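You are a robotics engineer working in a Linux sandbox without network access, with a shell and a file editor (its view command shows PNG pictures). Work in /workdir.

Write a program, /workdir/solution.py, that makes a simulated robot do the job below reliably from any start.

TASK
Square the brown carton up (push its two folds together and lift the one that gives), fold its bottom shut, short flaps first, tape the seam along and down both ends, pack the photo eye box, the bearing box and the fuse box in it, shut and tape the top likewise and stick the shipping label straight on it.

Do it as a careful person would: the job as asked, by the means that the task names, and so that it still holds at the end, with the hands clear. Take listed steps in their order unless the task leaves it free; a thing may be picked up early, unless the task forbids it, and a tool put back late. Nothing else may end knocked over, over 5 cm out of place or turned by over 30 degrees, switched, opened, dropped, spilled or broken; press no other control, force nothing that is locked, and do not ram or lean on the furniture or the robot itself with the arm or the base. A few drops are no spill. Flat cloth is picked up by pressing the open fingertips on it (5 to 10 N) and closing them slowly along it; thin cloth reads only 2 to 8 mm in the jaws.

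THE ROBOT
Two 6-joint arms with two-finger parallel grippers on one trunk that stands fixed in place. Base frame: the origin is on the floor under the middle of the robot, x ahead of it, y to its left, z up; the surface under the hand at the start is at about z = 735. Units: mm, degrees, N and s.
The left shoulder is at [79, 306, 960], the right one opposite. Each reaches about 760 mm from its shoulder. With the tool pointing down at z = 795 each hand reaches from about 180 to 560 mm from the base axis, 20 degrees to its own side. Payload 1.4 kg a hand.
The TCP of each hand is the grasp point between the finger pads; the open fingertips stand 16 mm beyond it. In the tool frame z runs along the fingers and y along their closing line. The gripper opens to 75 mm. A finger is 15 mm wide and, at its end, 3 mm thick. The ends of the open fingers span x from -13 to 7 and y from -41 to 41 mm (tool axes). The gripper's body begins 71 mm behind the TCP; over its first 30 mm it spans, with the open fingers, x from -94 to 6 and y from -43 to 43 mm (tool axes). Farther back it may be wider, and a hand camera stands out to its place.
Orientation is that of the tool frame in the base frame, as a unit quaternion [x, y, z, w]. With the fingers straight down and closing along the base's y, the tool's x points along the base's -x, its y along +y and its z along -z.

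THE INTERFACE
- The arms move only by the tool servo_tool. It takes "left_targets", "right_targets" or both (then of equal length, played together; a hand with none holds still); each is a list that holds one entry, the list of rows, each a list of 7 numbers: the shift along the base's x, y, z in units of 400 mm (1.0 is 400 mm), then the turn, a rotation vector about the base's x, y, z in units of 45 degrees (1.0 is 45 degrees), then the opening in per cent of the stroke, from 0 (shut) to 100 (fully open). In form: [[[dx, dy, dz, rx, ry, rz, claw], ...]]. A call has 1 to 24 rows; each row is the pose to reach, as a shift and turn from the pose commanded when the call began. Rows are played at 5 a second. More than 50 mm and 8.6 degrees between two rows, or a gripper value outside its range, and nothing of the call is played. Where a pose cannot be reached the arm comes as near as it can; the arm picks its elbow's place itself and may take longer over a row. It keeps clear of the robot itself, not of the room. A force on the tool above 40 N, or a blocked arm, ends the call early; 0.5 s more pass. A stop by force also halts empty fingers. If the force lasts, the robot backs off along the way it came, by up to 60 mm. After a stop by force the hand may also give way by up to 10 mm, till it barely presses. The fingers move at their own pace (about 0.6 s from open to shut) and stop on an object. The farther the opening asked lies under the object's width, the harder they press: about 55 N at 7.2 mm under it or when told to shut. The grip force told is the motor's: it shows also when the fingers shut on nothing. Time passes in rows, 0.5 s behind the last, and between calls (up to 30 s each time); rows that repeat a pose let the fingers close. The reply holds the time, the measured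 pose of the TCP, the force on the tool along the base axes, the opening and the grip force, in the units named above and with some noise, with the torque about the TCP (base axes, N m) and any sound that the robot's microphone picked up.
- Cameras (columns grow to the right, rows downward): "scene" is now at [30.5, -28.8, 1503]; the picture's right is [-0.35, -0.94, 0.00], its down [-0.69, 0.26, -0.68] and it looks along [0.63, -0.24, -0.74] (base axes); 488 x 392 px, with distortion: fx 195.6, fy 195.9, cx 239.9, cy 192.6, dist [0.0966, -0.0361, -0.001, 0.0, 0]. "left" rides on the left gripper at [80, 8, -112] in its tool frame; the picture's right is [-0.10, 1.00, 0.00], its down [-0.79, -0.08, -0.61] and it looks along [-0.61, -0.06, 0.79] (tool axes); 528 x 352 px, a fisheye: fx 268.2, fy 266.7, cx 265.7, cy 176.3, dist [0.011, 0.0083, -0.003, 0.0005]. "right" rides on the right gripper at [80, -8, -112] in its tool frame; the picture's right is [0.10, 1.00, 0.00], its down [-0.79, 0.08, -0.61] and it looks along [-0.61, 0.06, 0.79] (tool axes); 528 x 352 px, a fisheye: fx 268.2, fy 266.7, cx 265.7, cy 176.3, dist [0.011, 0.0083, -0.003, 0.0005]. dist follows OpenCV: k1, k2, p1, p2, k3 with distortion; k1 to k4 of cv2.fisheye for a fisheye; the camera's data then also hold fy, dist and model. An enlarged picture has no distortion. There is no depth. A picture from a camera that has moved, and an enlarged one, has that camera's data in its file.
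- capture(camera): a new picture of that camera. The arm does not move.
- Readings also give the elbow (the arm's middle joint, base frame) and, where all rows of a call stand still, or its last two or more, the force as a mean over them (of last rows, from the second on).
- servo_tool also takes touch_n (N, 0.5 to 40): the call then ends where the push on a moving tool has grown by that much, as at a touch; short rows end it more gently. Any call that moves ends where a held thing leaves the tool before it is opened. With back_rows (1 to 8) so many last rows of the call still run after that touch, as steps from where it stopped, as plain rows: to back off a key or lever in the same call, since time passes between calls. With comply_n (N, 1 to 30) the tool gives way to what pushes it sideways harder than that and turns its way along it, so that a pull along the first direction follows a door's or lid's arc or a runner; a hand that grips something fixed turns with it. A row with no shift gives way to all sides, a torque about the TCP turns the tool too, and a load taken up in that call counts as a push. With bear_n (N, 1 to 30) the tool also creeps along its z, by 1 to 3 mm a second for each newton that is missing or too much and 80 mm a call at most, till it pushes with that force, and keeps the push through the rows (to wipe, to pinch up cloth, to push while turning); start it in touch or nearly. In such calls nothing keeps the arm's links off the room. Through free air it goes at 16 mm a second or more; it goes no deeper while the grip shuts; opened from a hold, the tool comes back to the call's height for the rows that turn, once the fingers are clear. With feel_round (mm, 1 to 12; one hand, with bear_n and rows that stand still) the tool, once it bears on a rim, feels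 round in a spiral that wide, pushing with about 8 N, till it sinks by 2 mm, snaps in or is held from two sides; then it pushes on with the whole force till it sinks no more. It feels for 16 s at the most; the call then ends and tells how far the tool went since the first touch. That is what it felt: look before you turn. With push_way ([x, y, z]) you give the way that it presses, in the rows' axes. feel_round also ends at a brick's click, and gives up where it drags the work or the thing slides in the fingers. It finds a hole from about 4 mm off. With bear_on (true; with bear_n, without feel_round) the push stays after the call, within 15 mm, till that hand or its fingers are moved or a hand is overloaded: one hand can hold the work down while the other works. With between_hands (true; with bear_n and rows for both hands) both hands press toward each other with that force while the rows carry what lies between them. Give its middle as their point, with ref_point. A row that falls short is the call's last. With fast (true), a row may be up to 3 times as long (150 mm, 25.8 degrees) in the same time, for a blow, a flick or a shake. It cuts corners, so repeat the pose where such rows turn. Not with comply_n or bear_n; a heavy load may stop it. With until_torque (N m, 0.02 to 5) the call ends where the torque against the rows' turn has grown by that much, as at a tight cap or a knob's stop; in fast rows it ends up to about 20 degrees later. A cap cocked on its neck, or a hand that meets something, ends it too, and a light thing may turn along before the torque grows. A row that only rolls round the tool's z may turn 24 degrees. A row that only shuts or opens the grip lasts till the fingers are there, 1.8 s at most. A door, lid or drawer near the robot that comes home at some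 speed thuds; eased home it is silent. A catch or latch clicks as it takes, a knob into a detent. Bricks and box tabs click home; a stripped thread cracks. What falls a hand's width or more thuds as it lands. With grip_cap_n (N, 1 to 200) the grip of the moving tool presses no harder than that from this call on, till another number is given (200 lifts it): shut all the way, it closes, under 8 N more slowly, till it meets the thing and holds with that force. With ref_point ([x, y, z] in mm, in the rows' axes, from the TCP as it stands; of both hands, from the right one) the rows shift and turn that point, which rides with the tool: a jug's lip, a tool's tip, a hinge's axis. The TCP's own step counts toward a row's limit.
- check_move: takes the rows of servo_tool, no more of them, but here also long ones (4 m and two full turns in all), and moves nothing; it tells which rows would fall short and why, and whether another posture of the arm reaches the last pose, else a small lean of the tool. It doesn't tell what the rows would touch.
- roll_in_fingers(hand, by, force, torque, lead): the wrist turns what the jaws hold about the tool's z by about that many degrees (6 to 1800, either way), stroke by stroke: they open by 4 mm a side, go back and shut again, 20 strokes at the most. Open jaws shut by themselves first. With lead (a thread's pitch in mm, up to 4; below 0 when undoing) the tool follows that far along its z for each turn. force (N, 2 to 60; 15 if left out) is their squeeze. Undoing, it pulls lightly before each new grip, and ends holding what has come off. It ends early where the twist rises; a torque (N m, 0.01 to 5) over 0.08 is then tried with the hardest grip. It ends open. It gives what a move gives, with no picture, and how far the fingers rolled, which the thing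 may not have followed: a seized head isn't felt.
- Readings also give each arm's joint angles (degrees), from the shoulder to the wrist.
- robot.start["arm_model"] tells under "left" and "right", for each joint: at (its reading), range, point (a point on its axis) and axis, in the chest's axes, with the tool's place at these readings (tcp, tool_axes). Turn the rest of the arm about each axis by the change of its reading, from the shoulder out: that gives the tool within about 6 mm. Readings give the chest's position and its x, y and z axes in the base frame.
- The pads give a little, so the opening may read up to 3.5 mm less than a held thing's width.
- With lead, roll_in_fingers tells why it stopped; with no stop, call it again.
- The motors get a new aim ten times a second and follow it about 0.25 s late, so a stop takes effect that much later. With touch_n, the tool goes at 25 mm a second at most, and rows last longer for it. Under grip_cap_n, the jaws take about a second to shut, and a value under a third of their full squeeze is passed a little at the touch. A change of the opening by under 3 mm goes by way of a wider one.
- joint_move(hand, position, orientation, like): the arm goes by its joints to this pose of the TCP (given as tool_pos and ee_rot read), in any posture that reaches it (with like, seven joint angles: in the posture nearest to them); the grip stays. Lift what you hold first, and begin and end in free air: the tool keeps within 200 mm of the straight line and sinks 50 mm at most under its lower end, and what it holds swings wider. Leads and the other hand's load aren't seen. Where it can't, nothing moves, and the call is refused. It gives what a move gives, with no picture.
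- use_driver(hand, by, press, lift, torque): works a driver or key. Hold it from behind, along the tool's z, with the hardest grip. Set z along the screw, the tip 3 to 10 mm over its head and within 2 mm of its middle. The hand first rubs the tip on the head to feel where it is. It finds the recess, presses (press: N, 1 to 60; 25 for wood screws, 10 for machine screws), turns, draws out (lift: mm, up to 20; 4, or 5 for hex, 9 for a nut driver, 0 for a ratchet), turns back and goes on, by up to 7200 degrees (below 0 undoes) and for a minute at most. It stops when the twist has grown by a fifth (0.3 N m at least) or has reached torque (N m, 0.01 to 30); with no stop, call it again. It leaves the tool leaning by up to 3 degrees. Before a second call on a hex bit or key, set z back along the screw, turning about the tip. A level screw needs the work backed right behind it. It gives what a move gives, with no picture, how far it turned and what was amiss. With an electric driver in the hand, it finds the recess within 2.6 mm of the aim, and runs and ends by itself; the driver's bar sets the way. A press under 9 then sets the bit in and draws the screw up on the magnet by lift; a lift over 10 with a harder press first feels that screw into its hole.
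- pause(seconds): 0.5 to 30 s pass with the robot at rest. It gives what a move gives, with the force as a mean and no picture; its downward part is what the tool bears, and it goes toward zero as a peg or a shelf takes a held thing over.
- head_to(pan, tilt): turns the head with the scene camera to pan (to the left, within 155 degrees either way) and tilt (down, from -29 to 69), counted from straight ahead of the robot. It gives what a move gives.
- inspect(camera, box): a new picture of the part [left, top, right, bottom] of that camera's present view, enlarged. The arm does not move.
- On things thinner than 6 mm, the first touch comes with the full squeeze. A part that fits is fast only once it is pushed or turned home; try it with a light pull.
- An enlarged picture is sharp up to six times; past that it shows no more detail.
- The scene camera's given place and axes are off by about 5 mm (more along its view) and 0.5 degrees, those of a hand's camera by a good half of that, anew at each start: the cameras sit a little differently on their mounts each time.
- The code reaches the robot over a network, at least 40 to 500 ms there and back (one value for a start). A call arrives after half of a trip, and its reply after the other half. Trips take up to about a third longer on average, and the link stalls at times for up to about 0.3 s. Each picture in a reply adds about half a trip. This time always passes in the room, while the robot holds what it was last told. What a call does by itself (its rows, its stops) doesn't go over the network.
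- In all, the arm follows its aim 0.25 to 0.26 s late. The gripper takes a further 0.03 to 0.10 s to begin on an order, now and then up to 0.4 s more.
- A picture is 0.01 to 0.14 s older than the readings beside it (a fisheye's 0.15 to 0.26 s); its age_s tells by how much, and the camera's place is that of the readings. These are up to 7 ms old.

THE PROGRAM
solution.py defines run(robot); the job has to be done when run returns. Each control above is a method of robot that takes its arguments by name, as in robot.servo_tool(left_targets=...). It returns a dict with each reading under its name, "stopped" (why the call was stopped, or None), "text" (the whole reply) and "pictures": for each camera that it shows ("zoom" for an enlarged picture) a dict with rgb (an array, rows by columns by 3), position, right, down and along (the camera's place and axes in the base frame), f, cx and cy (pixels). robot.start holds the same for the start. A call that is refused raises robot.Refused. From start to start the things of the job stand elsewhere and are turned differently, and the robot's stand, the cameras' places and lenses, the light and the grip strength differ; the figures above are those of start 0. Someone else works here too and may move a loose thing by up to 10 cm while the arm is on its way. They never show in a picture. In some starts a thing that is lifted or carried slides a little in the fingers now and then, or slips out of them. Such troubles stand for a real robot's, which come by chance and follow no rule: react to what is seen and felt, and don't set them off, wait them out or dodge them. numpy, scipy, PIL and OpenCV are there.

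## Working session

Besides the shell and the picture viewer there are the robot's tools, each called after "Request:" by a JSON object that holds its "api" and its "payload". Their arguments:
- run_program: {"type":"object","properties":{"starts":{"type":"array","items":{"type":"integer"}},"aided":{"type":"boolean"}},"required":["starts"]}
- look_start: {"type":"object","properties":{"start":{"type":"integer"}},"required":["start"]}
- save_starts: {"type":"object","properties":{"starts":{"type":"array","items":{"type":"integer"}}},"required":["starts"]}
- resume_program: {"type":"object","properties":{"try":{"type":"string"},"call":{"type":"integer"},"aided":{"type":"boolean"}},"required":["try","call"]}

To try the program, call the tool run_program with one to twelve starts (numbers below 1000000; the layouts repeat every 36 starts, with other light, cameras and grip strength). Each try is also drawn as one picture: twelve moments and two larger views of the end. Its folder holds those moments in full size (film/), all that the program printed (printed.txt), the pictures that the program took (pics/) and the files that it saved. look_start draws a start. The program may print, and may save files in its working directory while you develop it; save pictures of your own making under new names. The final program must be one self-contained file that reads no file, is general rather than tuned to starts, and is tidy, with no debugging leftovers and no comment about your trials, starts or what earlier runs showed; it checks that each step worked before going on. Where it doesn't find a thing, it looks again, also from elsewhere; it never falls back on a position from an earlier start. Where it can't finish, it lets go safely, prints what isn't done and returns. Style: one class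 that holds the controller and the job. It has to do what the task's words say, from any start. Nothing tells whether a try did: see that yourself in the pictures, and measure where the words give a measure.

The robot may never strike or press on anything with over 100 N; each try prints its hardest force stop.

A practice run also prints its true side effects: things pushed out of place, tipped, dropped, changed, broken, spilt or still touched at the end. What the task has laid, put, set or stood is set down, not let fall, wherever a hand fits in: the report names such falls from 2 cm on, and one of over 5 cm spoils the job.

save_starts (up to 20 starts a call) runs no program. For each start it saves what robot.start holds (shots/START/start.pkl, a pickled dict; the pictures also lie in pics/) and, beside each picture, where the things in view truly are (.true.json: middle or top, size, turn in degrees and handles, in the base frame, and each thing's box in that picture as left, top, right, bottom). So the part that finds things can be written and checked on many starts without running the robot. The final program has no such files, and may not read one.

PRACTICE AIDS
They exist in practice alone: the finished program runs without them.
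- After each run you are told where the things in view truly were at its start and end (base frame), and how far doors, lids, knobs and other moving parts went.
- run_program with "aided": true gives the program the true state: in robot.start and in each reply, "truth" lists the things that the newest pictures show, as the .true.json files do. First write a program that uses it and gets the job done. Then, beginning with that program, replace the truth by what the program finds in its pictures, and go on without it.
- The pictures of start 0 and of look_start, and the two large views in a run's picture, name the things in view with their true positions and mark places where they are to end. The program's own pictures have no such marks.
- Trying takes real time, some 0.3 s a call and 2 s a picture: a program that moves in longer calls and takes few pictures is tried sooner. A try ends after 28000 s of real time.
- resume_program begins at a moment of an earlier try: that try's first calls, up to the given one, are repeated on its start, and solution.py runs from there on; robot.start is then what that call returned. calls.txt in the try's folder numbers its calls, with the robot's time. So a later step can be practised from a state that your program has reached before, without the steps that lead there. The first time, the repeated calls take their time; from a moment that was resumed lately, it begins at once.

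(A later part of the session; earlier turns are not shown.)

```bash
cd /workdir && cat src/g_job.py
```

```text
    # ------------------------------------------------------------ handling

    def retry(self, work, *arguments, tries=3):
        """Does a piece of work; if it fails, the hands let go and it begins again."""
        before = self.doubt
        try:
            for left in range(tries, 0, -1):
                try:
                    return work(*arguments)
                except self.troubles:
                    self.doubt = 3.
                    self.let_go()
                    if left == 1:
                        raise
        finally:
            self.doubt = before

    def let_go(self):
        """Puts back what the hands hold, and takes them clear. One that can't move yet is tried after the other."""
        carton, low = self.blocks(['carton']), [*SIDE]
        for hand in low * 2:
            if self.opening(hand) < 1.5:
                self.loads[hand] = EMPTY
            tip = self.tip(hand)
            over = [corners[7, 2] + 45 - tip[2, 3] for corners in carton if gap(origin(tip), corners) < 10]
            width = 0 if self.loads[hand].weight else min(75, self.opening(hand) + 12)
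            if hand in low:
                with suppress(*self.troubles):
                    rise = max(60 * (tip[2, 3] < 1000), *over, 0)
                    self.follow({hand: way(shift(z=np.array([0, rise])) @ tip, width)})
                    low.remove(hand)
        for hand in sorted(SIDE, key=lambda hand: self.loads[hand].weight):
            with suppress(*self.troubles):
                if self.loads[hand].weight:
                    self.put_back(hand)
                self.stand_back(hands=[hand])
        self.cap = FIRM

    def grasp(self, hand, name, phases, grip):
        """Picks up a box or the gun. Its home is kept till it is set down."""
        box = self.boxes.get(name)
        width = box.wide if box else HANDLE
        self.approach({hand: phases})
        offset = self.confirm(hand, name)
        _, down, shut, lift = (moved(offset, whole) for whole in phases)
        self.follow({hand: down})
        offset = self.trim(hand, part(down, [-1]), 1, 4) if 5 < length(self.miss(hand, down)) < 14 else shift()
        if length(self.miss(hand, down)) > 9:
            raise RuntimeError(f'the hand did not get round the {name}')
        self.cap = GENTLE if box else FIRM
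        self.follow({hand: moved(offset, shut)}, hold=5)
        if not -6 < self.opening(hand) - width < 12:
            if box and abs(self.opening(hand) - box.high) < 4:
                self.boxes[name] = on_its_side(box)
            raise RuntimeError(f'the {name} is not in the fingers')
        place = self.places.pop(name)
        homeward = on_table(*self.homes.setdefault(name, place)) @ inverse(on_table(*place))
        back = homeward @ np.concatenate([lift.poses[::-1], shut.poses]) @ inverse(grip)
        if not box:
            grip = grip @ nudge(six_of(inverse(shut.poses[-1]) @ self.tip(hand)) * (1, 0, 1, 0, 1, 0))
            self.seated = self.hand_view(hand)
        self.loads[hand] = box_load(box, grip) if box else gun_load(grip)
        self.returns[hand] = name, back, grip, down.widths[0]
        self.follow({hand: lift})
        if self.opening(hand) < width - 6:
            raise RuntimeError(f'the {name} slipped')

    def put_back(self, hand):
        """Sets down what the hand holds at that thing's home."""
        name, back, grip, width = self.returns[hand]
        if name not in BOXES:
            self.approach({hand: [way(back[0] @ grip)]})
            grip = self.gun_seat()[0]
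        self.set_down(hand, name, leaving(back @ grip, width), self.homes[name])

    def set_down(self, hand, name, phases, place=None):
        """Sets down what the hand holds, on the table if a place is given. A box that catches is tried aside."""
        width, meant = self.opening(hand), phases
        self.approach({hand: [part(phases[0], slice(-2))]})
        offset = self.trim(hand, part(phases[0], [-3]), X + Y, 3)
        for aside in (0, 8, -8):
            phases = [moved(shift(*aside * meant[0].poses[-1, :2, 0]) @ offset, whole) for whole in meant]
            self.follow({hand: part(phases[0], slice(-3 if aside else -2, None))}, 10, 2)
            miss = origin(self.tip(hand)) - origin(meant[0].poses[-1])
            if miss[2] < 11 or name not in BOXES:
                break
        if self.opening(hand) < width / 2:
            raise RuntimeError(f'the {name} slipped')
        if miss[2] > 42 or length(miss[:2]) > 30:
            raise RuntimeError(f'the {name} does not go down')
        self.loads[hand] = EMPTY
        del self.homes[name]
        if place is not None:
            self.places[name] = place
        self.phase({hand: phases}, 1, hold=3)
        self.phase({hand: phases}, 2, 22, 0)
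        self.cap = FIRM

    def clutter(self, name, frames):
        """The cost of a thing's lying at these frames, for what is near it and the table's edges."""
        balls, radius = floor_balls(bounds(self.shape_of(name)) * (1, 1.5 if name in BOXES else 1, 1))
        edge = np.minimum(frames[..., 0, 3] - self.near, self.left - frames[..., 1, 3]).min(-1) - 45
        return self.hindrance(carry(frames, balls), radius, np.inf) + dread(edge, 8)

    def shift_box(self, name, drawback):
        """Carries a box to the spot with the least drawback; if no hand gets round it, it is only pushed free."""
        self.stand_back()
        for other in {name} | set(BOXES) & set(self.places):
            self.refind(other)
        box, options = self.boxes[name], []
        grips = box_grips(box)
        with self.reaching_for(name) as start:
            picks = [self.effort([(hand, picking(box, grip))], start) for hand, grip in grips]
            for k in np.argsort(picks)[:4]:
                hand, grip = grips[k]

                def cost(spots):
                    return (self.effort([(hand, putting(box, grip))], spots)
                            + self.clutter(name, on_table(*spots.T)[:, None])
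                            + drawback(spots) + length(spots[:, :2] - HANDY) / 100)
                if picks[k] < 12:
                    spot, total = search(cost, (self.near + 110, 100, start[2]), (90, 130, 120), 120)
                    options.append((total + picks[k], k, spot, self.plan(hand, picking(box, grip), start),
                                    self.plan(hand, putting(box, grip), spot)))
        if not options:
            return self.push_box(name)
        _, k, spot, pick, put = options[self.choose([option[0] for option in options])]
        hand, grip = grips[k]
        self.grasp(hand, name, pick, grip)
        self.set_down(hand, name, put, spot)

    def push_box(self, name):
        """Pushes a box to where a hand gets round it."""
        box, options = self.boxes[name], []
        with self.reaching_for(name) as start:
            for direction in range(0, 360, 90):
                spots = start + np.outer(range(30, 151, 20), (cos(start[2] + direction), sin(start[2] + direction), 0))
                picks = [self.effort([(hand, picking(box, grip))], spots) for hand, grip in box_grips(box)]
                gains = (np.min(picks, 0).clip(0, 30) + length(spots - start) / 40 + length(spots[:, :2] - HANDY) / 40
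                         + self.clutter(name, between(start, spots, (.4, .7, 1))))
                for hand in SIDE:
                    costs = gains + self.effort([(hand, pushing(box, direction))], start, spots)
                    options.append((costs.min(), hand, direction, spots[costs.argmin()]))
            _, hand, direction, spot = options[self.choose([option[0] for option in options])]
            phases = self.plan(hand, pushing(box, direction), start, spot)
        self.approach({hand: [urged(phases[0], 1)]}, 12)
        self.places[name] = spot

    def facing(self, yaw):
        """The carton's place, with that one of its two like directions that is nearer to yaw."""
        x, y, now = self.places['carton']
        self.places['carton'] = np.array([x, y, yaw + wrap(now - yaw, 180)])
        return self.places['carton']

    def slide(self, goal):
        """Slides the folded carton toward a place, with a fingertip of each hand on it."""
        start, hull = self.places['carton'], bounds(self.shape)
        points = block(np.linspace(hull[0, 0] + 28, hull[7, 0] - 28, 5),
                       np.linspace(hull[0, 1] + 28, hull[7, 1] - 28, 4), [0])
        actions, choices = [sliding(x, y) for x, y, _ in points], []
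        apart = length(points[:, None] - points)
        lopsided = length((points[:, None] + points)[..., :2] / 2 - hull.mean(0)[:2])
        for share in np.array((1, .6, .3)) * min(1, 40 / (abs(goal[2] - start[2]) + .1)):
            stop = start + share * (goal - start)
            left, right = (np.array([self.rate(hand, action, start, stop).min() for action in actions])
                           for hand in SIDE)
            leftward = (lambda ys: ys[:, None] - ys)(carry(between(start, stop, [.5])[0], points)[:, 1])
            costs = (left[:, None] + right + dread(apart - 60, 40) + dread(leftward - 110, 20) + lopsided / 12
                     + 12 * (1 - share))
            choices.append((costs.min(), share, stop, np.unravel_index(costs.argmin(), costs.shape)))
        _, _, stop, chosen = min(choices)
        self.approach({hand: [urged(*self.plan(hand, actions[k], start, stop), 2.3)]
                       for hand, k in zip(SIDE, chosen)}, 14)
        self.places['carton'] = stop

    def drag(self, hand, name, phases, width, goal):
        """Pinches a part of a thing that is so wide, and takes the thing along to goal."""
        plans = {hand: phases}
        self.approach(plans)
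        self.cap = GENTLE
        self.phase(plans, 1, hold=5)
        if self.opening(hand) < 1 or abs(self.opening(hand) - width) > 6:
            raise RuntimeError(f'the {name} is not in the fingers')
        self.follow({hand: urged(phases[2], 1.5)}, 12, 2)
        self.places[name] = goal
        self.phase(plans, 3, hold=3)
        self.cap = FIRM
        self.phase(plans, 4, 25, 0)

    def haul(self, goal, by_flap):
        """Takes the standing carton toward a place: between both hands, or by a long flap if allowed and easier."""
        start, action = self.places['carton'], dragging(self.middle)
        asides = block((0, -30), (0, -45, 45), [0])
        stops = np.vstack([goal, *(start + share * (goal - start) + asides for share in (.75, .5, .3))])
        motions = [shoving(int(-start[2] // 90) + k, self.middle) for k in (0, 1)]
        costs = [self.effort(self.both(tipping, *motion), start, stops) + dread(48 - abs(stops[:, 2] - start[2]), 4)
                 for motion in motions]
        costs += [self.effort([(hand, action)], start, stops) + 4 for hand in SIDE if by_flap]
        costs += self.crowding(bounds(self.shape), start, stops) + 16 * labour(goal - stops) / labour(goal - start)
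        means, k = divmod(self.choose(costs.ravel()), len(stops))
        if means < len(motions):
            self.squeeze(motions[means], stops[k], self.shape, friction=1)
        else:
            hand = [*SIDE][means - len(motions)]
            self.drag(hand, 'carton', self.plan(hand, action, start, stops[k]), BOARD, stops[k])

    def tow_gun(self, drawback):
        """Draws the tape gun to the spot with the least drawback, and looks where it has got to."""
        action = towing()
        with self.reaching_for('tape gun') as start:
            def cost(spots):
                return (self.effort([('right', action)], start, spots) + drawback(spots)
                        + self.clutter('tape gun', between(start, spots, (.5, 1))))
            spot = search(cost, start, (60, 60, 14))[0]
            phases = self.plan('right', action, start, spot)
        self.approach({'right': [part(phases[0], [0])]})
        self.confirm('right', 'tape gun')
        self.gun_home = start if self.gun_home is None else self.gun_home
        self.drag('right', 'tape gun', phases, HANDLE, spot)
        self.stand_back(PARKED, ['right'])
        self.refind('tape gun')

    def squeeze(self, motion, goal, shape, friction=0):
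        """Both hands squeeze the carton, carry out a motion that leaves it at goal in this shape, and let go."""
        plans = {hand: self.plan(hand, action, self.places['carton'], goal)
                 for hand, action in self.both(tipping, *motion)}
        self.approach(plans)
        self.phase(plans, 1, 8, 2)
        if self.span() < 2 * motion[1] - 25:
            raise RuntimeError('the carton is not between the hands')
        self.follow({hand: urged(phases[2], friction) for hand, phases in plans.items()}, 15)
        self.places['carton'], self.shape = goal, shape
        self.phase(plans, 3, 12, 0)

    def passages(self, goals, boxes):
        """The first stops and the costs of the carton's two ways to these places: straight and by the near edge."""
        start, hull = self.places['carton'], bounds(self.shape)
        corners = np.where((goals[:, :1] > start[0]) == (1, 0, 0), start, goals)
        roundabout = self.crowding(hull, start, corners, boxes) + self.crowding(hull, corners, goals, boxes)
        return np.array([goals, corners]), np.array([self.crowding(hull, start, goals, boxes), roundabout])

    def bring(self, works, yaw, wishes=lambda places, boxes: 0, by_flap=True):
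        """Moves the carton, and boxes that are in the way, till works cost little; it is to point about at yaw."""
        def cost(places, boxes=3):
            return (self.effort(works, places, boxes=boxes) + wishes(places, boxes)
                    + self.passages(places, boxes)[1].min(0) + dread(50 - abs(places[:, 2] - yaw), 3))
        seeds = block(range(320, 501, 45), range(-240, 61, 60), (yaw - 13, yaw + 5))
        goal = np.array([*self.places['carton'][:2], yaw])
        for content in range(2, 12):
            start = self.places['carton']
            goal, least = search(cost, np.vstack([goal, start, seeds]), np.array((40, 45, 13)), 60, 5)
            if cost(start[None])[0] < least + content:
                goal = start
            total, blame = cost(goal[None], np.inf)[0], {}
            for name in set(BOXES) & set(self.places):
                place = self.places.pop(name)
                blame[name], self.places[name] = total - cost(goal[None], np.inf)[0], place
            stops, costs = self.passages(goal[None], 3)
            stop = stops[costs.argmin(), 0]
            if max([0, *blame.values()]) > 4 + content:
                with suppress(*self.troubles):
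                    self.retry(self.shift_box, max(blame, key=blame.get), self.intrusion(works, stop, goal), tries=2)
            elif goal is start:
                return
            elif self.corner < 10:
                self.slide(stop)
            else:
                self.haul(stop, by_flap)
            self.measure()

    def intrusion(self, works, stop, goal):
        """The drawback of a box at any spots, for the carton's way by stop to goal and for the works there."""
        floor, radius = floor_balls(bounds(self.shape))
        frames = between([self.places['carton'], stop], [stop, goal], (.5, .75, 1))
        balls = [(middle, radius) for middle in carry(frames, floor).reshape(-1, 3)]
        for hand, action, *load in works:
            whole = chain(action[self.rate(hand, action, goal, None, *load, boxes=0).argmin()][1])
            for middles in hand_balls(on_table(*goal) @ whole.poses, whole.widths, BALLS):
                balls += zip(middles, BALLS[:, 3])
        low = np.array([(*middle[:2], radius) for middle, radius in balls if middle[2] - radius < TABLE + 60])
        return lambda spots: dread((length(spots[:, None, :2] - low[:, :2]) - low[:, 2]).min(1) - 55, 20)

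    def tip_over(self, motion, earlier, later, next_works):
        """Gives the carton a quarter turn, from one shape into another and to where the next works cost little."""
        if self.measure(earlier, later):
            return
        start, works, hull = self.places['carton'], self.both(tipping, *motion), bounds(earlier + later)
        goal = search(lambda places: self.effort(works, start, places) + self.effort(next_works, places, boxes=3)
                      + self.crowding(hull, start, places), start, (35, 45, 8))[0]
        self.squeeze(motion, goal, later)
        if self.measure(later, earlier):
            raise RuntimeError('the carton did not turn over')

    # ------------------------------------------------------------ the steps

    def both(self, action, *arguments):
        return [(hand, action(hand, *arguments)) for hand in SIDE]

    def span(self):
        return length(origin(self.tip('left')) - origin(self.tip('right')))

    def clear_table(self):
        """Takes the boxes to the left, where the standing carton will not shut them in."""
        for name in [*BOXES] * 2:
            if name not in self.places or self.places[name][1] < 0:
                self.shift_box(name, lambda spots: dread(spots[:, 1] - 20, 35))

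    def square_up(self):
        """Opens the carton and holds it beyond square, for so long that it springs back to square."""
        for height in (8.5, 10, 7, 9.3, 7.8, 11, 8.5):
            self.measure_corner()
            if 88.5 < self.corner < 98:
                return
            if self.corner < 10:
                self.shape = lying_shape(FLAT)
                self.bring(self.both(squaring, 'right', FLAT) + self.both(tipping, *STAND_UP), -90,
                           lambda places, boxes: self.hindrance(carry(on_table(*places.T), SWEEP)[:, None], 8, boxes))
            pusher = 'right' if self.corner < 90 else 'left'
            corner = min(self.corner, 180 - self.corner)
            plans = {hand: self.plan(hand, action) for hand, action in self.both(squaring, pusher, corner, height)}
            self.approach(plans)
            if corner > 10:
                self.follow({hand: chain(phases[2:5]) for hand, phases in plans.items()}, 20, 0)
            elif not self.break_open(plans):
                continue
            self.shape = lying_shape(80)
            self.phase(plans, 5, 12, 2)
            self.phase(plans, 6, 25, 0)
            self.phase({pusher: plans[pusher]}, 7, 10)
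            self.reading = self.robot.pause(seconds=WALL_HOLD if pusher == 'right' else .5)
            self.phase({pusher: plans[pusher]}, 8, 18, 0)
        raise RuntimeError('the carton does not stay square')

    def break_open(self, plans):
        """Pushes the folds of the folded carton together and lifts one. If it does not give, the hands leave it."""
        self.phase(plans, 1, 4, 3)
        for hand in SIDE:
            if abs(self.tip(hand)[2, 3] - TABLE) < 6:
                self.touches[hand].append(self.bent_joints(hand))
                self.fit_arm(hand)
        self.follow({'left': plans['left'][2], 'right': part(plans['right'][0], [-1])}, 6)
        rise = self.trim('right', plans['right'][2], Z, .9)
        self.follow({'left': part(plans['left'][3], [0]), 'right': moved(rise, part(plans['right'][3], [0]))}, 10, 2)
        flat = self.span()
        if flat > CARTON_LENGTH + CARTON_WIDTH - 12:
            self.follow({'left': plans['left'][3], 'right': moved(rise, plans['right'][3])}, 10, 2)
            self.phase(plans, 4, 6, 3)
            if 8 < flat - self.span() < 40:
                return True
            self.follow({hand: part(chain(phases[:5]), [14, 12, 10, 8, 6]) for hand, phases in plans.items()}, 15)
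        self.follow({hand: part(chain(phases[:5]), [4, 3, 1, 0]) for hand, phases in plans.items()}, 15)
        return False

    def stand_up(self):
        self.tip_over(STAND_UP, lying_shape(self.corner), standing(UPSIDE_DOWN), self.both(creasing, UPSIDE_DOWN))

    def lay_on_end(self):
        self.facing(0)
        self.tip_over(LAY_ON_END, standing(UPSIDE_DOWN, SHUT, SHUT), ON_END, self.both(tipping, *SET_UPRIGHT))

    def set_upright(self):
        self.tip_over(SET_UPRIGHT, ON_END, standing(UPRIGHT), [])
        self.middle = UPRIGHT

    def clear_long_flaps(self):
        """A long flap that leans in would catch the short ones; it is bent back."""
        for bend in (22, 28, 34):
            leans = self.long_leans()
            if leans.max() < (2 if self.doubt else 3.3):
                return
            action = dragging(self.middle, [leans.argmax()], bend)
            hand = min(SIDE, key=lambda hand: self.effort([(hand, action)], self.places['carton']))
            self.bring([(hand, action)], self.places['carton'][2])
            self.drag(hand, 'carton', self.plan(hand, action), BOARD, self.places['carton'])
            self.measure()

    def fold_short_flaps(self):
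        """The hands take turns: one creases its flap while the other holds the carton."""
        self.facing(-90)
        states = [*itertools.product((0, SPRUNG, 90), repeat=2)] if self.doubt else [OPEN]
        rests = states[self.measure(*(standing(self.middle, state) for state in states))]
        if self.middle == UPRIGHT and rests == OPEN:
            self.clear_long_flaps()
        works = [(hand, creasing(hand, self.middle, rest)) for hand, rest in zip(SIDE, rests)]
        self.bring(works, -90)
        plans = {hand: self.plan(hand, action) for hand, action in works}
        self.approach(plans)
        for hand, hold in ('left', plans['right'][1]), ('right', plans['left'][3]):
            self.phase({'right': plans['right']}, 1 if hand == 'left' else 2)
            self.follow({hand: plans[hand][3], OTHER[hand]: against(hold, plans[hand][3])}, 15)
            if length(self.miss(hand, plans[hand][3])) > 22:
                raise RuntimeError('a short flap does not fold')
        self.reading = self.robot.pause(seconds=FLAP_HOLD)
        self.phase(plans, 4, 20, 0)
        if self.measure(standing(self.middle, SHUT), standing(self.middle)):
            raise RuntimeError('the short flaps stay up')

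    def choose_gun_grip(self):
        """The hand's pose on the gun, the phases of taking it, and their cost."""
        action = arming()
        with self.reaching_for('tape gun') as place:
            costs = self.rate('right', action, place)
        best = self.choose(costs)
        phases = [moved(on_table(*place), whole) for whole in action[best][1]]
        return gun_grip(*GUN_GRIPS[best][1][:2]), phases, costs.min()

    def fetch_gun(self):
        """Looks for the tape gun, and draws it nearer if the hand cannot take it well where it lies."""
        self.stand_back(PARKED, ['right'])
        self.refind('tape gun')
        for content in (6, 12, 20):
            start = self.places['tape gun']
            if self.choose_gun_grip()[2] < content:
                return
            self.tow_gun(lambda spots: self.effort([('right', arming())], spots) * 2 + labour(spots - start) / 2)
        raise RuntimeError('the tape gun is out of reach')

    def return_gun(self):
        for _ in range(4):
            if self.gun_home is None:
                return
            self.stand_back(PARKED, ['right'])
            self.refind('tape gun')
            if labour(self.places['tape gun'] - self.gun_home) < .5:
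                return
            self.tow_gun(lambda spots: 25 * labour(spots - self.gun_home))
        raise RuntimeError('the tape gun is not back in its place')

    def tape_shut(self):
        """Folds the long flaps, holds them with the left hand and tapes them with the right."""
        self.facing(0)
        states = [*itertools.product((0, SPRUNG), repeat=2), SHUT] if self.doubt else [OPEN]
        rests = states[self.measure(*(standing(self.middle, SHUT, state) for state in states))]
        self.fetch_gun()
        grip, low = self.choose_gun_grip()[0], 40 if self.doubt else 42
        seam, side = holding(self.middle)
        folds = [(hand, folding(hand, self.middle, rest)) for hand, rest in zip(SIDE, rests)]
        works = folds + [('left', seam), ('left', side), ('right', taping(self.middle, grip, low), gun_load(grip))]
        works += self.both(tipping, *LAY_ON_END) * (self.middle == UPSIDE_DOWN)
        self.bring(works, 10, by_flap=not any(rests))
        seam, side = self.plan('left', seam), self.plan('left', side)
        if rests == SHUT:
            self.approach({'left': seam}, 15)
        else:
            self.fold_long_flaps({hand: self.plan(hand, action) for hand, action in folds}, seam[0])
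        whole = self.roll_tape(self.start_tape(self.take_gun(low), seam[0]), seam, side)
        self.stand_back(hands=['left'])
        self.put_back('right')
        self.measure()
        if not whole or self.tape_cover() < .8:
            raise RuntimeError('the seam is not taped in one piece')

    def fold_long_flaps(self, plans, hold):
        """Both hands fold a flap; then the left one goes on to hold both down."""
        self.approach(plans)
        self.phase(plans, 1, 9, 2)
        if max(length(self.miss(hand, plans[hand][1]) * (1, 1, 1.7)) for hand in SIDE) > 28:
            raise RuntimeError('the long flaps do not shut')
        self.shape = standing(self.middle, SHUT, SHUT)
        self.reading = self.robot.pause(seconds=8.)
        self.follow({'left': chain([plans['left'][2], hold])}, 15, 2)
        if abs(self.miss('left', hold)[2] - 3) > 8:
            raise RuntimeError('the long flaps do not lie flat')
        self.phase({'right': plans['right']}, 2, 22, 0)

    def take_gun(self, low):
        """Takes the gun behind the carton, anew if it slides far in the fingers. Gives the phases of taping."""
        for _ in range(3):
            grip, pick, _ = self.choose_gun_grip()
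            self.grasp('right', 'tape gun', pick, grip)
            self.approach({'right': self.plan('right', taping(self.middle, grip, low), load=self.loads['right'])})
            grip, seen = self.gun_seat()
            action = taping(self.middle, grip, low)
            if seen and self.effort([('right', action, self.loads['right'])], self.places['carton']) < 40:
                return self.plan('right', action, load=self.loads['right'])
            self.put_back('right')
            self.stand_back(PARKED, ['right'])
            self.refind('tape gun')
        raise RuntimeError('the tape gun slides in the fingers')

    def start_tape(self, tape, hold):
        """Rolls the tape up the far wall, a little aside if it is not heard to run. Gives the phases for that line."""
        across = direct(on_table(*self.places['carton']), Y)
        for aside, harder in (0, 1), (-17, 1.2), (0, 1.5), (17, 1.2):
            line = behind, far_wall, *_ = [moved(shift(*aside * across), whole) for whole in tape]
            offset = self.trim('right', part(behind, [-1]), 1, 6)
            if self.roll(moved(offset, far_wall._replace(forces=harder * far_wall.forces)), hold)[-1:] == ['rip']:
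                return line
            if length(self.miss('right', far_wall)) > 25:
                self.roll(part(behind, [-1, 0]), hold)
                raise RuntimeError('the roller does not meet the wall')
            self.roll(part(far_wall, [-1])._replace(forces=0 * Z[None]), hold)
        raise RuntimeError('the tape does not stick')

    def roll_tape(self, tape, seam, side):
        """Runs the gun on and cuts the tape. Tells if that ran in one piece.

        The left hand gives way once the tape holds the flaps.
        """
        behind, _, far_edge, first_part, second_part, near_edge, near_wall, cut, away = tape
        heard = self.roll(far_edge, seam[0])
        if self.miss('right', far_edge) @ (X - Z) > 9:
            first_part = moved(self.trim('right', part(far_edge, [-1]), 1, 8), first_part)
        heard += self.roll(first_part, seam[0])
        if heard[-1:] != ['rip'] or length(self.miss('right', first_part)) > 28:
            self.roll(part(behind, [0]), seam[0])
            raise RuntimeError('the tape does not run')
        self.follow({'left': chain([seam[1], side[0]])}, 15)
        heard += self.roll(second_part, side[0])
        on_wall = self.roll(near_edge, side[0])
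        whole = 'snap' not in heard + on_wall
        on_wall += self.roll(near_wall, side[0])
        whole = whole and 'rip' in on_wall and (self.doubt or 'snap' not in on_wall)
        for k in range(len(cut.poses)):
            if on_wall[-1:] != ['snap']:
                on_wall += self.roll(part(cut, [k]), side[0])
        self.follow({'right': away, 'left': side[1]}, 20)
        return whole

    def roll(self, tape, hold):
        """The gun follows a way while the left hand holds the carton against it. Gives the sounds of the tape."""
        if length(self.miss('left', hold)) > 32:
            raise RuntimeError('the left hand has slipped off the carton')
        self.heard = ''
        self.follow({'right': tape, 'left': against(hold, tape)}, 11)
        return re.findall('rip|snap', self.heard)
```

```bash
cd /workdir && cat src/h_pack.py
```

```text
    def packing_options(self, name):
        """For each hand and grip that fit in the carton: both, the packing and the picking."""
        box, options = self.boxes[name], []
        for lean in (0, 6, -6, 12, -12, 18, -18, 24):
            grips = [box_grip(box, lean, x) for x in (0, 8, -8, 16, -16) if abs(x) < box.long / 4]
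            actions = [packing(box, grip) for grip in grips]
            fits = [(min(cost for cost, _ in action), k, action) for k, action in enumerate(actions) if action]
            if fits:
                _, k, action = min(fits)
                options += [(hand, grips[k], action, picking(box, grips[k], askew=False)) for hand in SIDE]
        return options

    def pick_costs(self, name, works):
        """A function of the carton's places that gives the cost of each of these works that pick a thing up."""
        place, hull, costs, middles = self.places.pop(name), bounds(self.shape), [], []
        for hand, action in works:
            rates = self.rate(hand, action, place)
            for k in np.argsort(rates)[:3]:
                whole = moved(on_table(*place), chain(action[k][1]))
                balls, radii = self.arm_balls(self.posture(hand, whole.poses)[1], whole.widths, BALLS)
                costs.append(rates[k])
                middles.append(balls)
        self.places[name] = place

        def cost(places):
            gaps = gap(carry(inverse(on_table(*places.T))[:, None, None], np.array(middles)), hull) - radii
            return (costs + dread(gaps.min((-1, -2)), 7)).reshape(len(places), len(works), -1).min(-1)
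        return cost

    def wrist_costs(self, hand, action, places):
        """For these places of the carton and each option of packing: the cost of the wrist's coming down on a flap."""
        stands = on_table(*places.T)[..., None, :, :]
        frames = self.posture(hand, stands @ np.array([phases[0].poses[-1] for _, phases in action]))[1]
        motor = carry(inverse(stands) @ frames[4], WRIST_MOTOR)
        return dread(np.min([gap(motor, corners) for corners in OPEN_WALLS], (0, -1)) - 10, 6)

    def packing_efforts(self, options, places):
        return np.stack([(self.rate(hand, action, places, boxes=0) + self.wrist_costs(hand, action, places)).min(-1)
                         for hand, _, action, _ in options], -1)

    def packing_costs(self, name, options, detour):
        """A function of the carton's places: the options' costs, and last that of laying the box elsewhere first."""
        box = self.boxes[name]
        straight = self.pick_costs(name, [(hand, pick) for hand, _, _, pick in options])
        anyhow = self.pick_costs(name, [(hand, picking(box, grip)) for hand, grip in box_grips(box)])

        def cost(places):
            packs = self.packing_efforts(options, places)
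            return np.column_stack([packs + straight(places),
                                    packs.min(1) + detour + np.minimum(anyhow(places).min(1), 25)])
        return cost

    def place_for_packing(self, first, detour):
        """Moves the carton to where the boxes that are left, and most of all the first, are easily packed."""
        costs = {name: self.packing_costs(name, self.packing_options(name), detour)
                 for name in BOXES if name in self.places}
        shares = {name: 1 if name == first else .6 for name in costs}
        self.bring([], 10, lambda places, _: sum(shares[name] * cost(places).min(1) for name, cost in costs.items()))

    def pack(self, name):
        """Packs a box; one that no hand can take straight to the carton is first laid within reach."""
        for attempt in range(6):
            self.measure()
            if name in self.homes and self.seen_inside(name):
                return
            for other in {name} | set(BOXES) & set(self.places):
                self.refind(other)
            options, detour = self.packing_options(name), 9 + attempt ** 2 * 1.5
            costs = self.packing_costs(name, options, detour)(self.places['carton'][None])[0]
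            if costs.min() > 7 and attempt % 3 == 0:
                self.place_for_packing(name, detour)
            elif costs.argmin() == len(options):
                hand, _, _, pick = options[self.packing_efforts(options, self.places['carton']).argmin()]
                self.shift_box(name, lambda spots: self.effort([(hand, pick)], spots))
            else:
                break
        else:
            raise RuntimeError(f'the {name} is out of reach')
        hand, grip, action, pick = options[self.choose(costs[:-1])]
        with self.reaching_for(name) as place:
            pick = self.plan(hand, pick, place)
        self.grasp(hand, name, pick, grip)
        if self.opening(hand) > self.boxes[name].wide + 4:
            raise RuntimeError(f'the {name} lies askew in the fingers')
        extras = self.wrist_costs(hand, action, self.places['carton'])
        action = [(cost + extra, phases) for (cost, phases), extra in zip(action, extras)]
        self.set_down(hand, name, self.plan(hand, action, load=self.loads[hand]))

    def label_options(self):
        """The grips that peel best, each for both halves of the top: a cost, a hand, a grip and the label's frame."""
        grips = [(cost, hand, label_grip(*style)) for hand in SIDE
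                 for cost, style in styles({0: 0, 20: .5, -20: .5, 38: 1.5, -38: 1.5, 52: 4, -52: 4}, {90: 0, -90: 0})]
        peels = self.pick_costs('label', [(hand, peeling(grip)) for _, hand, grip in grips])(NOWHERE)[0]
        return [(*grips[k], shift(0, side, UPRIGHT + HALF_HEIGHTS[0] + BOARD))
                for k in np.argsort(peels + [cost for cost, _, _ in grips])[:10] for side in (30, -30)]

    def lay_label(self):
        """One hand peels the label off and lays it on; the other holds its far end till the fingers are out."""
        def holder(hand, stick):
            return [corners for joints in self.posture(hand, chain(stick[2:]).poses[[0, -1]])[0]
                    for corners in self.arm_blocks(hand, joints)]

        def option_costs(places):
            return peels(places).T + [cost + self.effort([(hand, sticking(frame, grip))], places)
                                      for cost, hand, grip, frame in options]

        def wishes(places, _):
            pins = {hand: self.effort([(OTHER[hand], pinning(options[0][3] @ shift(y=-30))[::4])], places)
                    for hand in SIDE}
            return (option_costs(places) + [pins[hand] for _, hand, _, _ in options]).min(0)
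        self.measure()
        if self.label_on_top() is not None:
            return
        self.refind('label')
        options = self.label_options()
        peels = self.pick_costs('label', [(hand, peeling(grip)) for _, hand, grip, _ in options])
        self.facing(0)
        self.bring([], 0, wishes, by_flap=False)
        place = self.places['carton']
        costs = option_costs(place[None])[:, 0]
        for k in np.nonzero(costs < 60)[0]:
            _, hand, grip, frame = options[k]
            blocks = holder(hand, self.plan(hand, sticking(frame, grip)))
            costs[k] += min(self.rate(OTHER[hand], pinning(frame), place, blocks=blocks).min(), 60 - costs[k])
        _, hand, grip, frame = options[self.choose(costs)]
        with self.reaching_for('label') as place:
            peel = {hand: self.plan(hand, peeling(grip), place)}
        stick = {hand: self.plan(hand, sticking(frame, grip))}
        pin = {OTHER[hand]: self.plan(OTHER[hand], pinning(frame), blocks=holder(hand, stick[hand]))}
        self.approach(peel)
        self.phase(peel, 1, 10, 2)
        if length(self.miss(hand, peel[hand][1])) > 12:
            raise RuntimeError('the hand does not get to the label')
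        self.phase(peel, 2, hold=5)
        self.phase(peel, 3, 7)
        self.approach(stick)
        self.phase(stick, 1, 6, 2)
        self.approach(pin)
        self.phase(stick, 2, 6, 2)
        self.phase(stick, 3, hold=3)
        self.phase(stick, 4, 8)
        self.phase(pin, 1)
        self.measure()
        if self.label_on_top() is None:
            raise RuntimeError('the label is not on the carton')

    def press_label(self):
        self.measure()
        place = self.label_on_top()
        if place is None:
            raise RuntimeError('the label is not on the carton')
        action = dabbing(shift(*place[:2], UPRIGHT + HALF_HEIGHTS[0] + BOARD) @ turn(Z, place[2]))
        hand = min(SIDE, key=lambda hand: self.effort([(hand, action)], self.places['carton']))
        self.approach({hand: self.plan(hand, action)}, 14)
        self.measure()
        place = self.label_on_top()
        if place is None or abs(place[2]) > 10:
            raise RuntimeError('the label does not lie straight')

    def steps(self):
        def shut(end):
            return [(f'fold the short flaps of the {end}', self.fold_short_flaps),
                    (f'fold the long flaps and tape the seam of the {end}', self.tape_shut)]
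        return [('find the things', self.survey),
                ('locate the hands', self.calibrate),
                ('make room', self.clear_table),
                ('square the carton up', self.square_up),
                ('stand it bottom up', self.stand_up),
                *shut('bottom'),
                ('lay it on end', self.lay_on_end),
                ('set it upright', self.set_upright),
                *((f'pack the {name}', lambda name=name: self.pack(name)) for name in BOXES),
                *shut('top'),
                ('put the tape gun back', self.return_gun),
                ('lay the label on', self.lay_label),
                ('press the label on', self.press_label)]

    def run(self):
        steps = self.steps()
        try:
            while steps:
                self.retry(steps[0][1], tries=6)
                del steps[0]
        except self.troubles as trouble:
            print(f'Stopped: {trouble}. Not done:', '; '.join(name for name, _ in steps))


def run(robot):
    Packer(robot).run()
```

```bash
cd /workdir && cat src/e_arms.py; cat fin2.py fin3.py fin4.py mk.sh
```

```text
# ---------------------------------------------------------------- the job

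PARKED = {'left': np.array([75., -10, 100, 75, 0, 0]), 'right': np.array([-85., -10, 100, 75, 0, 0])}
READY = {'left': np.array([35., 0, 100, 60, 0, 0]), 'right': np.array([-42., 0, 100, 60, 0, 0])}
LOOKING = {'left': np.array([-5., 0, 100, 60, 0, 0]), 'right': np.array([-18., 0, 100, 60, 0, 0])}
OTHER = {'left': 'right', 'right': 'left'}
GENTLE, FIRM = 25., 200.                             # caps on the grip force
WALL_HOLD, FLAP_HOLD = 17., 7.                       # how long card is held bent to take its set
YAWS = {'carton': range(0, 360, 6), 'tape gun': range(0, 360, 6), 'label': range(-60, 61, 6),
        'leaflet': range(-40, 41, 4)}
OVERHANG = 50.                                       # by how much the carton may stand out over the table's near edge
HANDY = np.array([380., 150])                        # where a box is easily reached and out of the way
NOWHERE = np.array([[-5000., 0, 0]])                 # a place where the carton would hinder nothing
CLOSE_UP = {'carton': 580, 'tape gun': 460, 'leaflet': 600}


def tool_poses(hand, commands):
    return arm_frames(hand, commands[..., :6])[6] @ shift(z=-TIP)


def held_back(hand, commands, row, far):
    """A hand's commands after it has fallen so far short in this row; it makes up for that as it moves on."""
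    step = length(np.subtract(*origin(tool_poses(hand, commands[row - 1:row + 1]))))
    lack = (commands[row - 1] - commands[row]) * np.r_[[far / max(step, far, 1)] * 6, 0]
    moved_on = np.r_[0, np.cumsum(abs(np.diff(commands[row:, :6], axis=0)).max(1))]
    return np.vstack([commands[:row], commands[row:] + np.outer(np.clip(1 - moved_on / 25, 0, 1), lack)])


class Packer:
    """Steers the arms, keeps track of the things on the table and does the job."""

    def __init__(self, robot):
        self.robot, self.reading, self.heard = robot, robot.start, ''
        self.troubles = RuntimeError, ValueError, LookupError, robot.Refused         # what makes a step fail
        self.command = {hand: np.r_[self.read_joints(hand), 75] for hand in SIDE}    # joints and opening
        self.errors = {hand: np.zeros(15) for hand in SIDE}     # of the joints, the arm's place and its camera
        self.mounts = {hand: inverse(self.read_pose(hand)) @ view_of(robot.start['pictures'][hand])['pose']
                       for hand in SIDE}
        self.sightings, self.touches = ({hand: [] for hand in SIDE} for _ in range(2))
        self.loads, self.returns, self.homes, self.cap = dict.fromkeys(SIDE, EMPTY), {}, {}, FIRM
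        self.adrift = set()                         # hands whose aim is not known
        self.boxes, self.gun_home, self.seated = dict(BOXES), None, None
        self.scene, self.sight, self.scene_error, self.near, self.left = None, None, np.eye(4), 150., 600.
        self.places, self.shape, self.corner, self.middle = {}, lying_shape(FLAT), FLAT, UPSIDE_DOWN
        self.random, self.doubt = np.random.default_rng(0), 0.

    # ------------------------------------------------------------ moving

    def read_pose(self, hand):
        pose = shift(*self.reading[hand + '_tool_pos'])
        pose[:3, :3] = Rotation.from_quat(self.reading[hand + '_ee_rot']).as_matrix()
        return pose @ shift(z=TIP)

    def read_joints(self, hand):
        return solve_arm(hand, self.read_pose(hand))[0]

    def bent_joints(self, hand):
        """The readings with what the present push bends beyond them."""
        joints = self.read_joints(hand)
        return joints - (self.command[hand][:6] - joints) * STIFFNESS * FLEX

    def tip(self, hand):
        return true_pose(hand, self.bent_joints(hand), self.errors[hand])

    def opening(self, hand):
        return self.reading[hand + '_gripper_width']

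    def posture(self, hand, poses):
        """The true joints for these poses, the frames of the arm, and the margin of its reach."""
        stand = shift(*self.errors[hand][6:9])
        joints, room = solve_arm(hand, inverse(stand) @ poses)
        return joints, [stand @ frame for frame in arm_frames(hand, joints)], room

    def orders(self, hand, joints, frames, forces, load):
        """The joints to command so that the soft arm stands at these, bears its load and exerts these forces.

        Also gives the lag that this would take; beyond MOST_LAG the forces are cut down.
        """
        axes, sweeps = levers(frames)
        moments = (np.cross(direct(frames[6], load.point), forces)
                   + np.cross(direct(frames[6], load.centre), load.weight * Z))
        torques = (sweeps * (forces + load.weight * Z)[..., None, :] + axes * moments[..., None, :]).sum(-1) / 1000
        give = torques * (1 / STIFFNESS + FLEX)
        lag = length((np.radians(give)[..., None] * sweeps).sum(-2))
        give = give * (MOST_LAG / np.maximum(lag, MOST_LAG))[..., None]
        return joints - self.errors[hand][:6] - sag(frames) + give, lag

    def route_of(self, hand, whole):
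        """The commands for a way."""
        joints = self.orders(hand, *self.posture(hand, whole.poses)[:2], whole.forces, self.loads[hand])[0]
        return np.column_stack([np.clip(joints, JOINT_LOW + .5, JOINT_HIGH - .5), whole.widths])

    def harmless(self, stop):
        """Whether a stop came of empty fingers leaving the card, or of friction in an arm that is in its place."""
        if 'left the tool' in stop:
            return not any(load.weight for load in self.loads.values())
        lags = [length(origin(arm_frames(hand, self.command[hand][:6])[6] - self.read_pose(hand)))
                for hand in SIDE if f'{hand} hand' in stop]
        return max(lags, default=np.inf) < 15

    def rows_of(self, routes, step, hold):
        """For each hand, its present command and then its route, cut into rows of up to step mm that keep pace."""
        count, cuts = max(map(len, routes.values())) + hold, 1
        routes = {hand: np.vstack([self.command[hand], route, *[route[-1]] * (count - len(route))])
                  for hand, route in routes.items()}
        for hand, route in routes.items():
            poses = tool_poses(hand, route)
            steps = np.array([six_of(pose) for pose in inverse(poses[:-1]) @ poses[1:]])
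            swings = abs(np.diff(route[:, :6], axis=0)).max(1)
            shares = length(steps[:, :3]) / step, length(steps[:, 3:]) / 7, swings / 7
            cuts = np.maximum(cuts, np.ceil(np.max(shares, 0)).astype(int))
        return {hand: np.vstack([route[0], *(np.linspace([*a[:6], b[6]], b, n + 1)[1:]
                                             for a, b, n in zip(route, route[1:], cuts))])
                for hand, route in routes.items()}

    def play(self, rows):
        """Plays the first of the rows. Gives how many were done, why they stopped, and how far hands fell short."""
        targets = {}
        for hand, commands in rows.items():
            start, *poses = tool_poses(hand, commands[:25])
            steps = [[*(origin(pose) - origin(start)) / 400, *six_of(pose @ inverse(start))[3:] / 45, width / .75]
                     for pose, width in zip(poses, commands[1:, 6])]
            targets[hand + '_targets'] = [np.array(steps).tolist()]
        self.reading = self.robot.servo_tool(**targets, grip_cap_n=self.cap)
        self.heard += str(self.reading.get('heard', ''))
        stop = self.reading['stopped'] or ''
        shorts = re.findall(r'(left|right) hand out of reach\D*(\d+).*?short by ([\d.]+)', self.reading['text'])
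        done = min(map(int, [len(steps), *re.findall(r'row (\d+)', stop), *(row for _, row, _ in shorts)]))
        return max(done, 1), stop, {hand: float(far) for hand, _, far in shorts}

    def drive(self, routes, step=36, hold=0, patience=2):
        """Takes the arms through lists of commands together. Where one falls a little short, it goes on from there."""
        rows, slack = self.rows_of(routes, step, hold), 40
        while min(map(len, rows.values())) > 1:
            done, stop, shorts = self.play(rows)
            for hand, far in shorts.items():
                rows[hand] = held_back(hand, rows[hand], done, far)
                self.adrift.add(hand)
                slack -= far
            rows = {hand: commands[done:] for hand, commands in rows.items()}
            self.command.update({hand: commands[0] for hand, commands in rows.items()})
            if stop:
                patience -= 'left the tool' not in stop
                fatal = patience < 0 or not self.harmless(stop)
                rest = {hand: rows.get(hand, self.command[hand][None]) for hand in SIDE}
                self.command = {hand: np.r_[self.read_joints(hand), self.command[hand][6]] for hand in SIDE}
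                self.adrift.update(SIDE)
                self.anchor(SIDE)
                if fatal:
                    raise RuntimeError(stop)
                return self.drive(rest, step, 0, patience)
            if slack < 0:
                self.anchor(SIDE)
                raise RuntimeError('a pose was out of reach')

    def anchor(self, hands):
        """After a stop or a shortfall the robot has changed its aim; this gives it a known one where the arms stand."""
        for hand in sorted(self.adrift & set(hands)):
            joints = self.read_joints(hand)
            tool = tool_poses(hand, joints)
            with suppress(self.robot.Refused):
                self.reading = self.robot.joint_move(hand=hand, position=origin(tool).tolist(),
                                                     orientation=Rotation.from_matrix(tool[:3, :3]).as_quat().tolist())
                self.command[hand] = np.r_[joints, self.command[hand][6]]
                self.adrift.remove(hand)

    def follow(self, ways, step=14, hold=1):
        self.drive({hand: self.route_of(hand, whole) for hand, whole in ways.items()}, step, hold)

    def phase(self, plans, k, step=14, hold=1):
        """Follows one phase of the hands' plans."""
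        self.follow({hand: phases[k] for hand, phases in plans.items()}, step, hold)

    def miss(self, hand, whole):
        """How far the hand, or the point that its load presses with, is from the end of a way."""
        point = self.loads[hand].point[None]
        return (carry(self.tip(hand), point) - carry(whole.poses[-1], point))[0]

    def trim(self, hand, whole, axes, within):
        """The joints stick: repeats a way till it ends right along these axes. Gives the shift that this took."""
        offset = 0 * Z
        for gain in (.9, .8, .7, .6, .5, .4):
            self.follow({hand: moved(shift(*offset), whole)}, 6)
            miss = self.miss(hand, whole) * axes
            if length(miss) < within:
                break
            offset = np.clip(offset - gain * miss, -8 * within, 8 * within)
        return shift(*offset)

    def arm_blocks(self, hand, joints):
        """Blocks round an arm whose joints truly stand so."""
        frames = arm_frames(hand, joints)
        parts = [carry(frames[6], corners) for corners in HAND_BLOCKS]
        parts += [carry(frames[1], UPPER_ARM_BLOCK), carry(frames[2], FOREARM_BLOCK)]
        return [corners + self.errors[hand][6:9] for corners in parts]

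    def table(self):
        return block((self.near, 1200), (-1200, 900), (TABLE - 60, TABLE))

    def shape_of(self, name):
        return box_shape(self.boxes[name]) if name in BOXES else SHAPES.get(name, self.shape)

    def blocks(self, names):
        return [carry(on_table(*self.places[name]), corners) for name in names if name in self.places
                for corners in HULLS.get(name) or [bounds(self.shape_of(name))]]

    @staticmethod
    def arm_balls(frames, widths, balls):
        """The middles and radii of balls round the hand, and of more round the wrist, the forearm and the upper arm."""
        arm = frames[4], frames[3], frames[2] @ shift(130, 0, ELBOW_RISE), frames[2], frames[1] @ shift(z=170)
        middles = hand_balls(frames[6], widths, balls), carry(frames[4], WRIST_MOTOR), np.stack([*map(origin, arm)], -2)
        return np.concatenate(middles, -2), np.r_[balls[:, 3], 27, 27, 40, 42, 40, 55, 50]

    @staticmethod
    def body_margin(frames, middles, radii):
        """How far the balls of a hand and its wrist stay from its own upper arm and from the trunk."""
        middles, radii = middles[..., :-3, :], radii[:-3]
        gaps = [gap(carry(inverse(frames[1]), middles), UPPER_ARM_BLOCK), *(gap(middles, corners) for corners in TRUNK)]
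        return (np.min(gaps, 0) - radii).min(-1)

    def travel(self, goals):
        """Takes hands to these commands round all that is in the way."""
        routes = {}
        self.anchor(goals)
        for hand, goal in goals.items():
            start, other = self.command[hand], OTHER[hand]
            balls = np.vstack([BALLS, self.loads[hand].balls])
            others = [self.command[other], *routes.get(other, [])[::-4]]
            blocks = [self.table(), *self.blocks(self.places),
                      *(b for q in others for b in self.arm_blocks(other, q[:6] + self.errors[other][:6]))]

            def joints(bends, count):
                t = np.linspace(0, 1, count + 1)[:, None]
                bends = bends[..., None, :]
                straight = start[:6] + t * (goal - start)[:6]
                bowed = straight + sin(180 * t) * bends[..., :6] + sin(360 * t) * bends[..., 6:]
                return np.clip(bowed, JOINT_LOW + .5, JOINT_HIGH - .5)

            def cost(bends):
                path = joints(bends, 18)
                frames = [shift(*self.errors[hand][6:9]) @ frame
                          for frame in arm_frames(hand, path + self.errors[hand][:6])]
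                middles, radii = self.arm_balls(frames, np.full(path.shape[:-1], max(start[6], goal[6])), balls)
                margin = np.min([self.body_margin(frames, middles, radii),
                                 *((gap(middles, corners) - radii).min(-1) for corners in blocks)], 0)
                singular = dread(path[..., 2] - 26, 7) + dread(84 - abs(path[..., 4]), 5)
                return (dread(margin, 12) + singular).mean(-1) * 4 + length(np.diff(path, axis=-2)).sum(-1) / 25
            bends = search(cost, np.zeros(12), np.repeat((22, 8), 6), 40, 5)[0]
            count = 1 + int(abs(np.diff(joints(bends, 18), axis=0)).max(1).sum() / 5)
            routes[hand] = np.column_stack([joints(bends, count)[1:], np.full(count, goal[6])])
        self.drive(routes)

    def approach(self, plans, step=22):
        """Brings hands to the beginning of their plans, and through the first phase."""
        self.travel({hand: self.route_of(hand, part(phases[0], [0]))[0] for hand, phases in plans.items()})
        self.phase(plans, 0, step)

    def stand_back(self, postures=READY, hands=SIDE):
        goals = {hand: np.r_[postures[hand], self.command[hand][6]] for hand in hands}
        goals = {hand: goal for hand, goal in goals.items() if abs(goal - self.command[hand]).max() > 3}
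        if goals:
            self.travel(goals)

    # ------------------------------------------------------------ planning

    def hindrance(self, middles, radii, boxes):
        """The cost of balls coming near the things beside the carton; boxes is the most that a box can cost."""
        total = 0
        for name in set(self.places) - {'carton'}:
            margin = np.min([(gap(middles, corners) - radii).min((-1, -2)) for corners in self.blocks([name])], 0)
            total = total + np.minimum(dread(margin - 1.5 * self.doubt, 7), boxes if name in BOXES else np.inf)
        return total

    @contextmanager
    def reaching_for(self, name):
        """While the way to a thing is planned, it is not in the way itself, but the carton is. Gives its place."""
        place, self.places['still carton'] = self.places.pop(name), self.places['carton']
        try:
            yield place
        finally:
            self.places[name] = place
            del self.places['still carton']

    def rate(self, hand, action, starts, goals=None, load=EMPTY, boxes=np.inf, blocks=()):
        """The cost of each option of an action, for each of these places or of these moves of its frame."""
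        ways = Way(*map(np.stack, zip(*(chain(phases) for _, phases in action))))
        if np.ndim(goals) + np.ndim(starts) > 2:
            ways = part(ways, (slice(None), [*range(0, len(ways.widths[0]) - 1, 2), -1]))
        stands = between(starts, starts if goals is None else goals, ways.shares[0])[..., None, :, :, :]
        poses = stands @ ways.poses
        room = solve_arm(hand, shift(*-self.errors[hand][6:9]) @ poses)[1].min(-1)
        costs = np.array([cost for cost, _ in action]) + dread(room, 2.5)
        hopeful = costs < np.minimum(costs.min(-1, keepdims=True) + 25, 60)
        joints, frames, room = self.posture(hand, poses[hopeful])
        orders, lag = self.orders(hand, joints, frames, direct(stands, ways.forces)[hopeful], load)
        room = np.minimum(orders - JOINT_LOW, JOINT_HIGH - orders).min((-1, -2))
        widths = np.broadcast_to(ways.widths, poses.shape[:-2])[hopeful]
        middles, radii = self.arm_balls(frames, widths, np.vstack([FINGER_BALLS, load.balls, HAND_BALLS]))
        own = slice(len(FINGER_BALLS) + len(load.balls), None)
        extra = dread(room, 2) / 2 + np.maximum(lag.max(-1) - MOST_LAG, 0) / 6 + self.hindrance(middles, radii, boxes)
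        extra += dread((gap(middles[..., own, :], self.table()) - radii[own]).min((-1, -2)), 3)
        extra += dread(self.body_margin(frames, middles, radii).min(-1), 8)
        if len(blocks):
            extra += dread(np.min([(gap(middles, corners) - radii).min((-1, -2)) for corners in blocks], 0), 14)
        costs[hopeful] += extra
        costs[~hopeful] += 60
        return costs

    def effort(self, works, starts, goals=None, boxes=np.inf):
        """The cost of works, each a hand, an action and perhaps a load, when they are done in the best way."""
        return sum(self.rate(hand, action, starts, goals, *load, boxes=boxes).min(-1) for hand, action, *load in works)

    def choose(self, costs):
        """The index of the least cost; after a failure, others that are nearly as low get their chance."""
        return np.argmin(costs + self.doubt * self.random.random(len(costs)))

    def plan(self, hand, action, start=None, goal=None, load=EMPTY, blocks=()):
        """The phases of an action's best option, in the base frame; at the carton if no place is given."""
        start = self.places['carton'] if start is None else start
        costs = self.rate(hand, action, start, goal, load, blocks=blocks)
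        if costs.min() > 75:
            raise RuntimeError(f'the {hand} hand has no way there')
        return [moved(between(start, start if goal is None else goal, whole.shares), whole)
                for whole in action[self.choose(costs)][1]]

    def crowding(self, hull, start, goals, boxes=np.inf):
        """The cost of the carton's going to these places: for the way, what is near it and the table's edges."""
        balls, radius = floor_balls(hull)
        corners = carry(on_table(*goals.T), hull)
        edge = np.minimum(corners[..., 0].min(-1) - max(self.near - OVERHANG, TRUNK_FRONT),
                          self.left - corners[..., 1].max(-1))
        moves = labour(goals - start)
        near = self.hindrance(carry(between(start, goals, (.25, .5, .75, 1)), balls), radius, boxes)
        return near + dread(edge, 8) + moves + 3 * (moves > 0)

import sys, glob, cv2, numpy as np
run, starts = sys.argv[1], eval(sys.argv[2]); ims = []
for n in starts:
    im = cv2.imread(sorted(glob.glob(f'runs/{run}_start{n}/pics/*zoom.png'))[-1])
    h, w = im.shape[:2]
    im = cv2.resize(im[h//6:h*5//6, w//6:w*5//6], None, fx=1.15, fy=1.15, interpolation=cv2.INTER_CUBIC)
    cv2.putText(im, str(n), (5, 20), 0, .7, (0, 0, 255), 2); ims.append(im)
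H, W = ims[0].shape[:2]; ims = [cv2.resize(i, (W, H)) for i in ims]; ims += [ims[0] * 0] * (-len(ims) % 4)
cv2.imwrite('v/m.png', np.vstack([np.hstack(ims[i:i + 4]) for i in range(0, len(ims), 4)]))
from dev import *
run, starts = sys.argv[1], eval(sys.argv[2]); A, B = [], []
for n in starts:
    r = f'{run}_start{n}'; rows = [l.split() for l in open(f'runs/{r}/calls.txt')]
    t = [float(x[1]) for x in rows]; dur = np.diff([0] + t)
    P = [(int(x[0]), round(d, 1)) for x, d in zip(rows, dur) if x[3] == 'pause' and d > 5]
    insp = [int(x[0]) for x in rows if x[3] == 'inspect']
    low = min(d for c, d in P); shorts = [c for c, d in P if d < low + .6]; longs = [c for c, d in P if low + .6 <= d < 12]
    print(n, P)
    top_short = min(c for c in shorts if c > longs[0] + 60)
    def crop(c, tag):
        im = cv2.imread(zoom_at(r, c)); h, w = im.shape[:2]
        im = cv2.resize(im[h//8:h*7//8, w//8:w*7//8], (366, 294)); cv2.putText(im, f'{n} {tag} {c}', (5, 20), 0, .6, (0, 0, 255), 2); return im
    A.append(crop(min(c for c in insp if c > longs[0]), 'bottom'))
    B.append(crop(max(c for c in insp if c < top_short), 'packed'))
tile(A, 4, 'v/m.png'); tile(B, 4, 'v/m2.png')
from dev import *
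def show(r, a, b):
    out = []
    for l in open(f'runs/{r}/calls.txt'):
        x = l.split()
        if a <= int(x[0]) <= b and x[3] in ('inspect', 'capture'):
            im = cv2.resize(cv2.imread(pic_at(r, int(x[0]))), (300, 230)); cv2.putText(im, f'{r[-4:]} {x[0]}', (5, 20), 0, .6, (0, 0, 255), 2); out.append(im)
    return out
def calls(r, a, b):
    rows = [l.split() for l in open(f'runs/{r}/calls.txt')]; t = [float(x[1]) for x in rows]; d = np.diff([0] + t)
    print(r, ' '.join(f"{x[0]}{x[3][0].upper() if x[3] != 'servo_tool' else ''}:{e:.0f}" for x, e in zip(rows, d) if a <= int(x[0]) <= b))
ims = []
for r, a, b in eval(sys.argv[1]):
    ims += show(r, a, b); calls(r, a, b)
tile(ims, 5)
#!/bin/bash
# mk.sh [upto] [try call]  -> development build;  mk.sh final -> clean build
if [ "$1" = final ]; then cat src/*.py > solution.py; exit; fi
R=None; [ -n "$2" ] && R="('$2', $3)"
(echo "import os; os.environ['OPENBLAS_NUM_THREADS']='1'"; cat src/*.py; echo "UPTO, RESUME = ${1:-99}, $R"; cat harness.py; [ -n "$X" ] && cat $X) > solution.py; python -m py_compile solution.py && echo built
```

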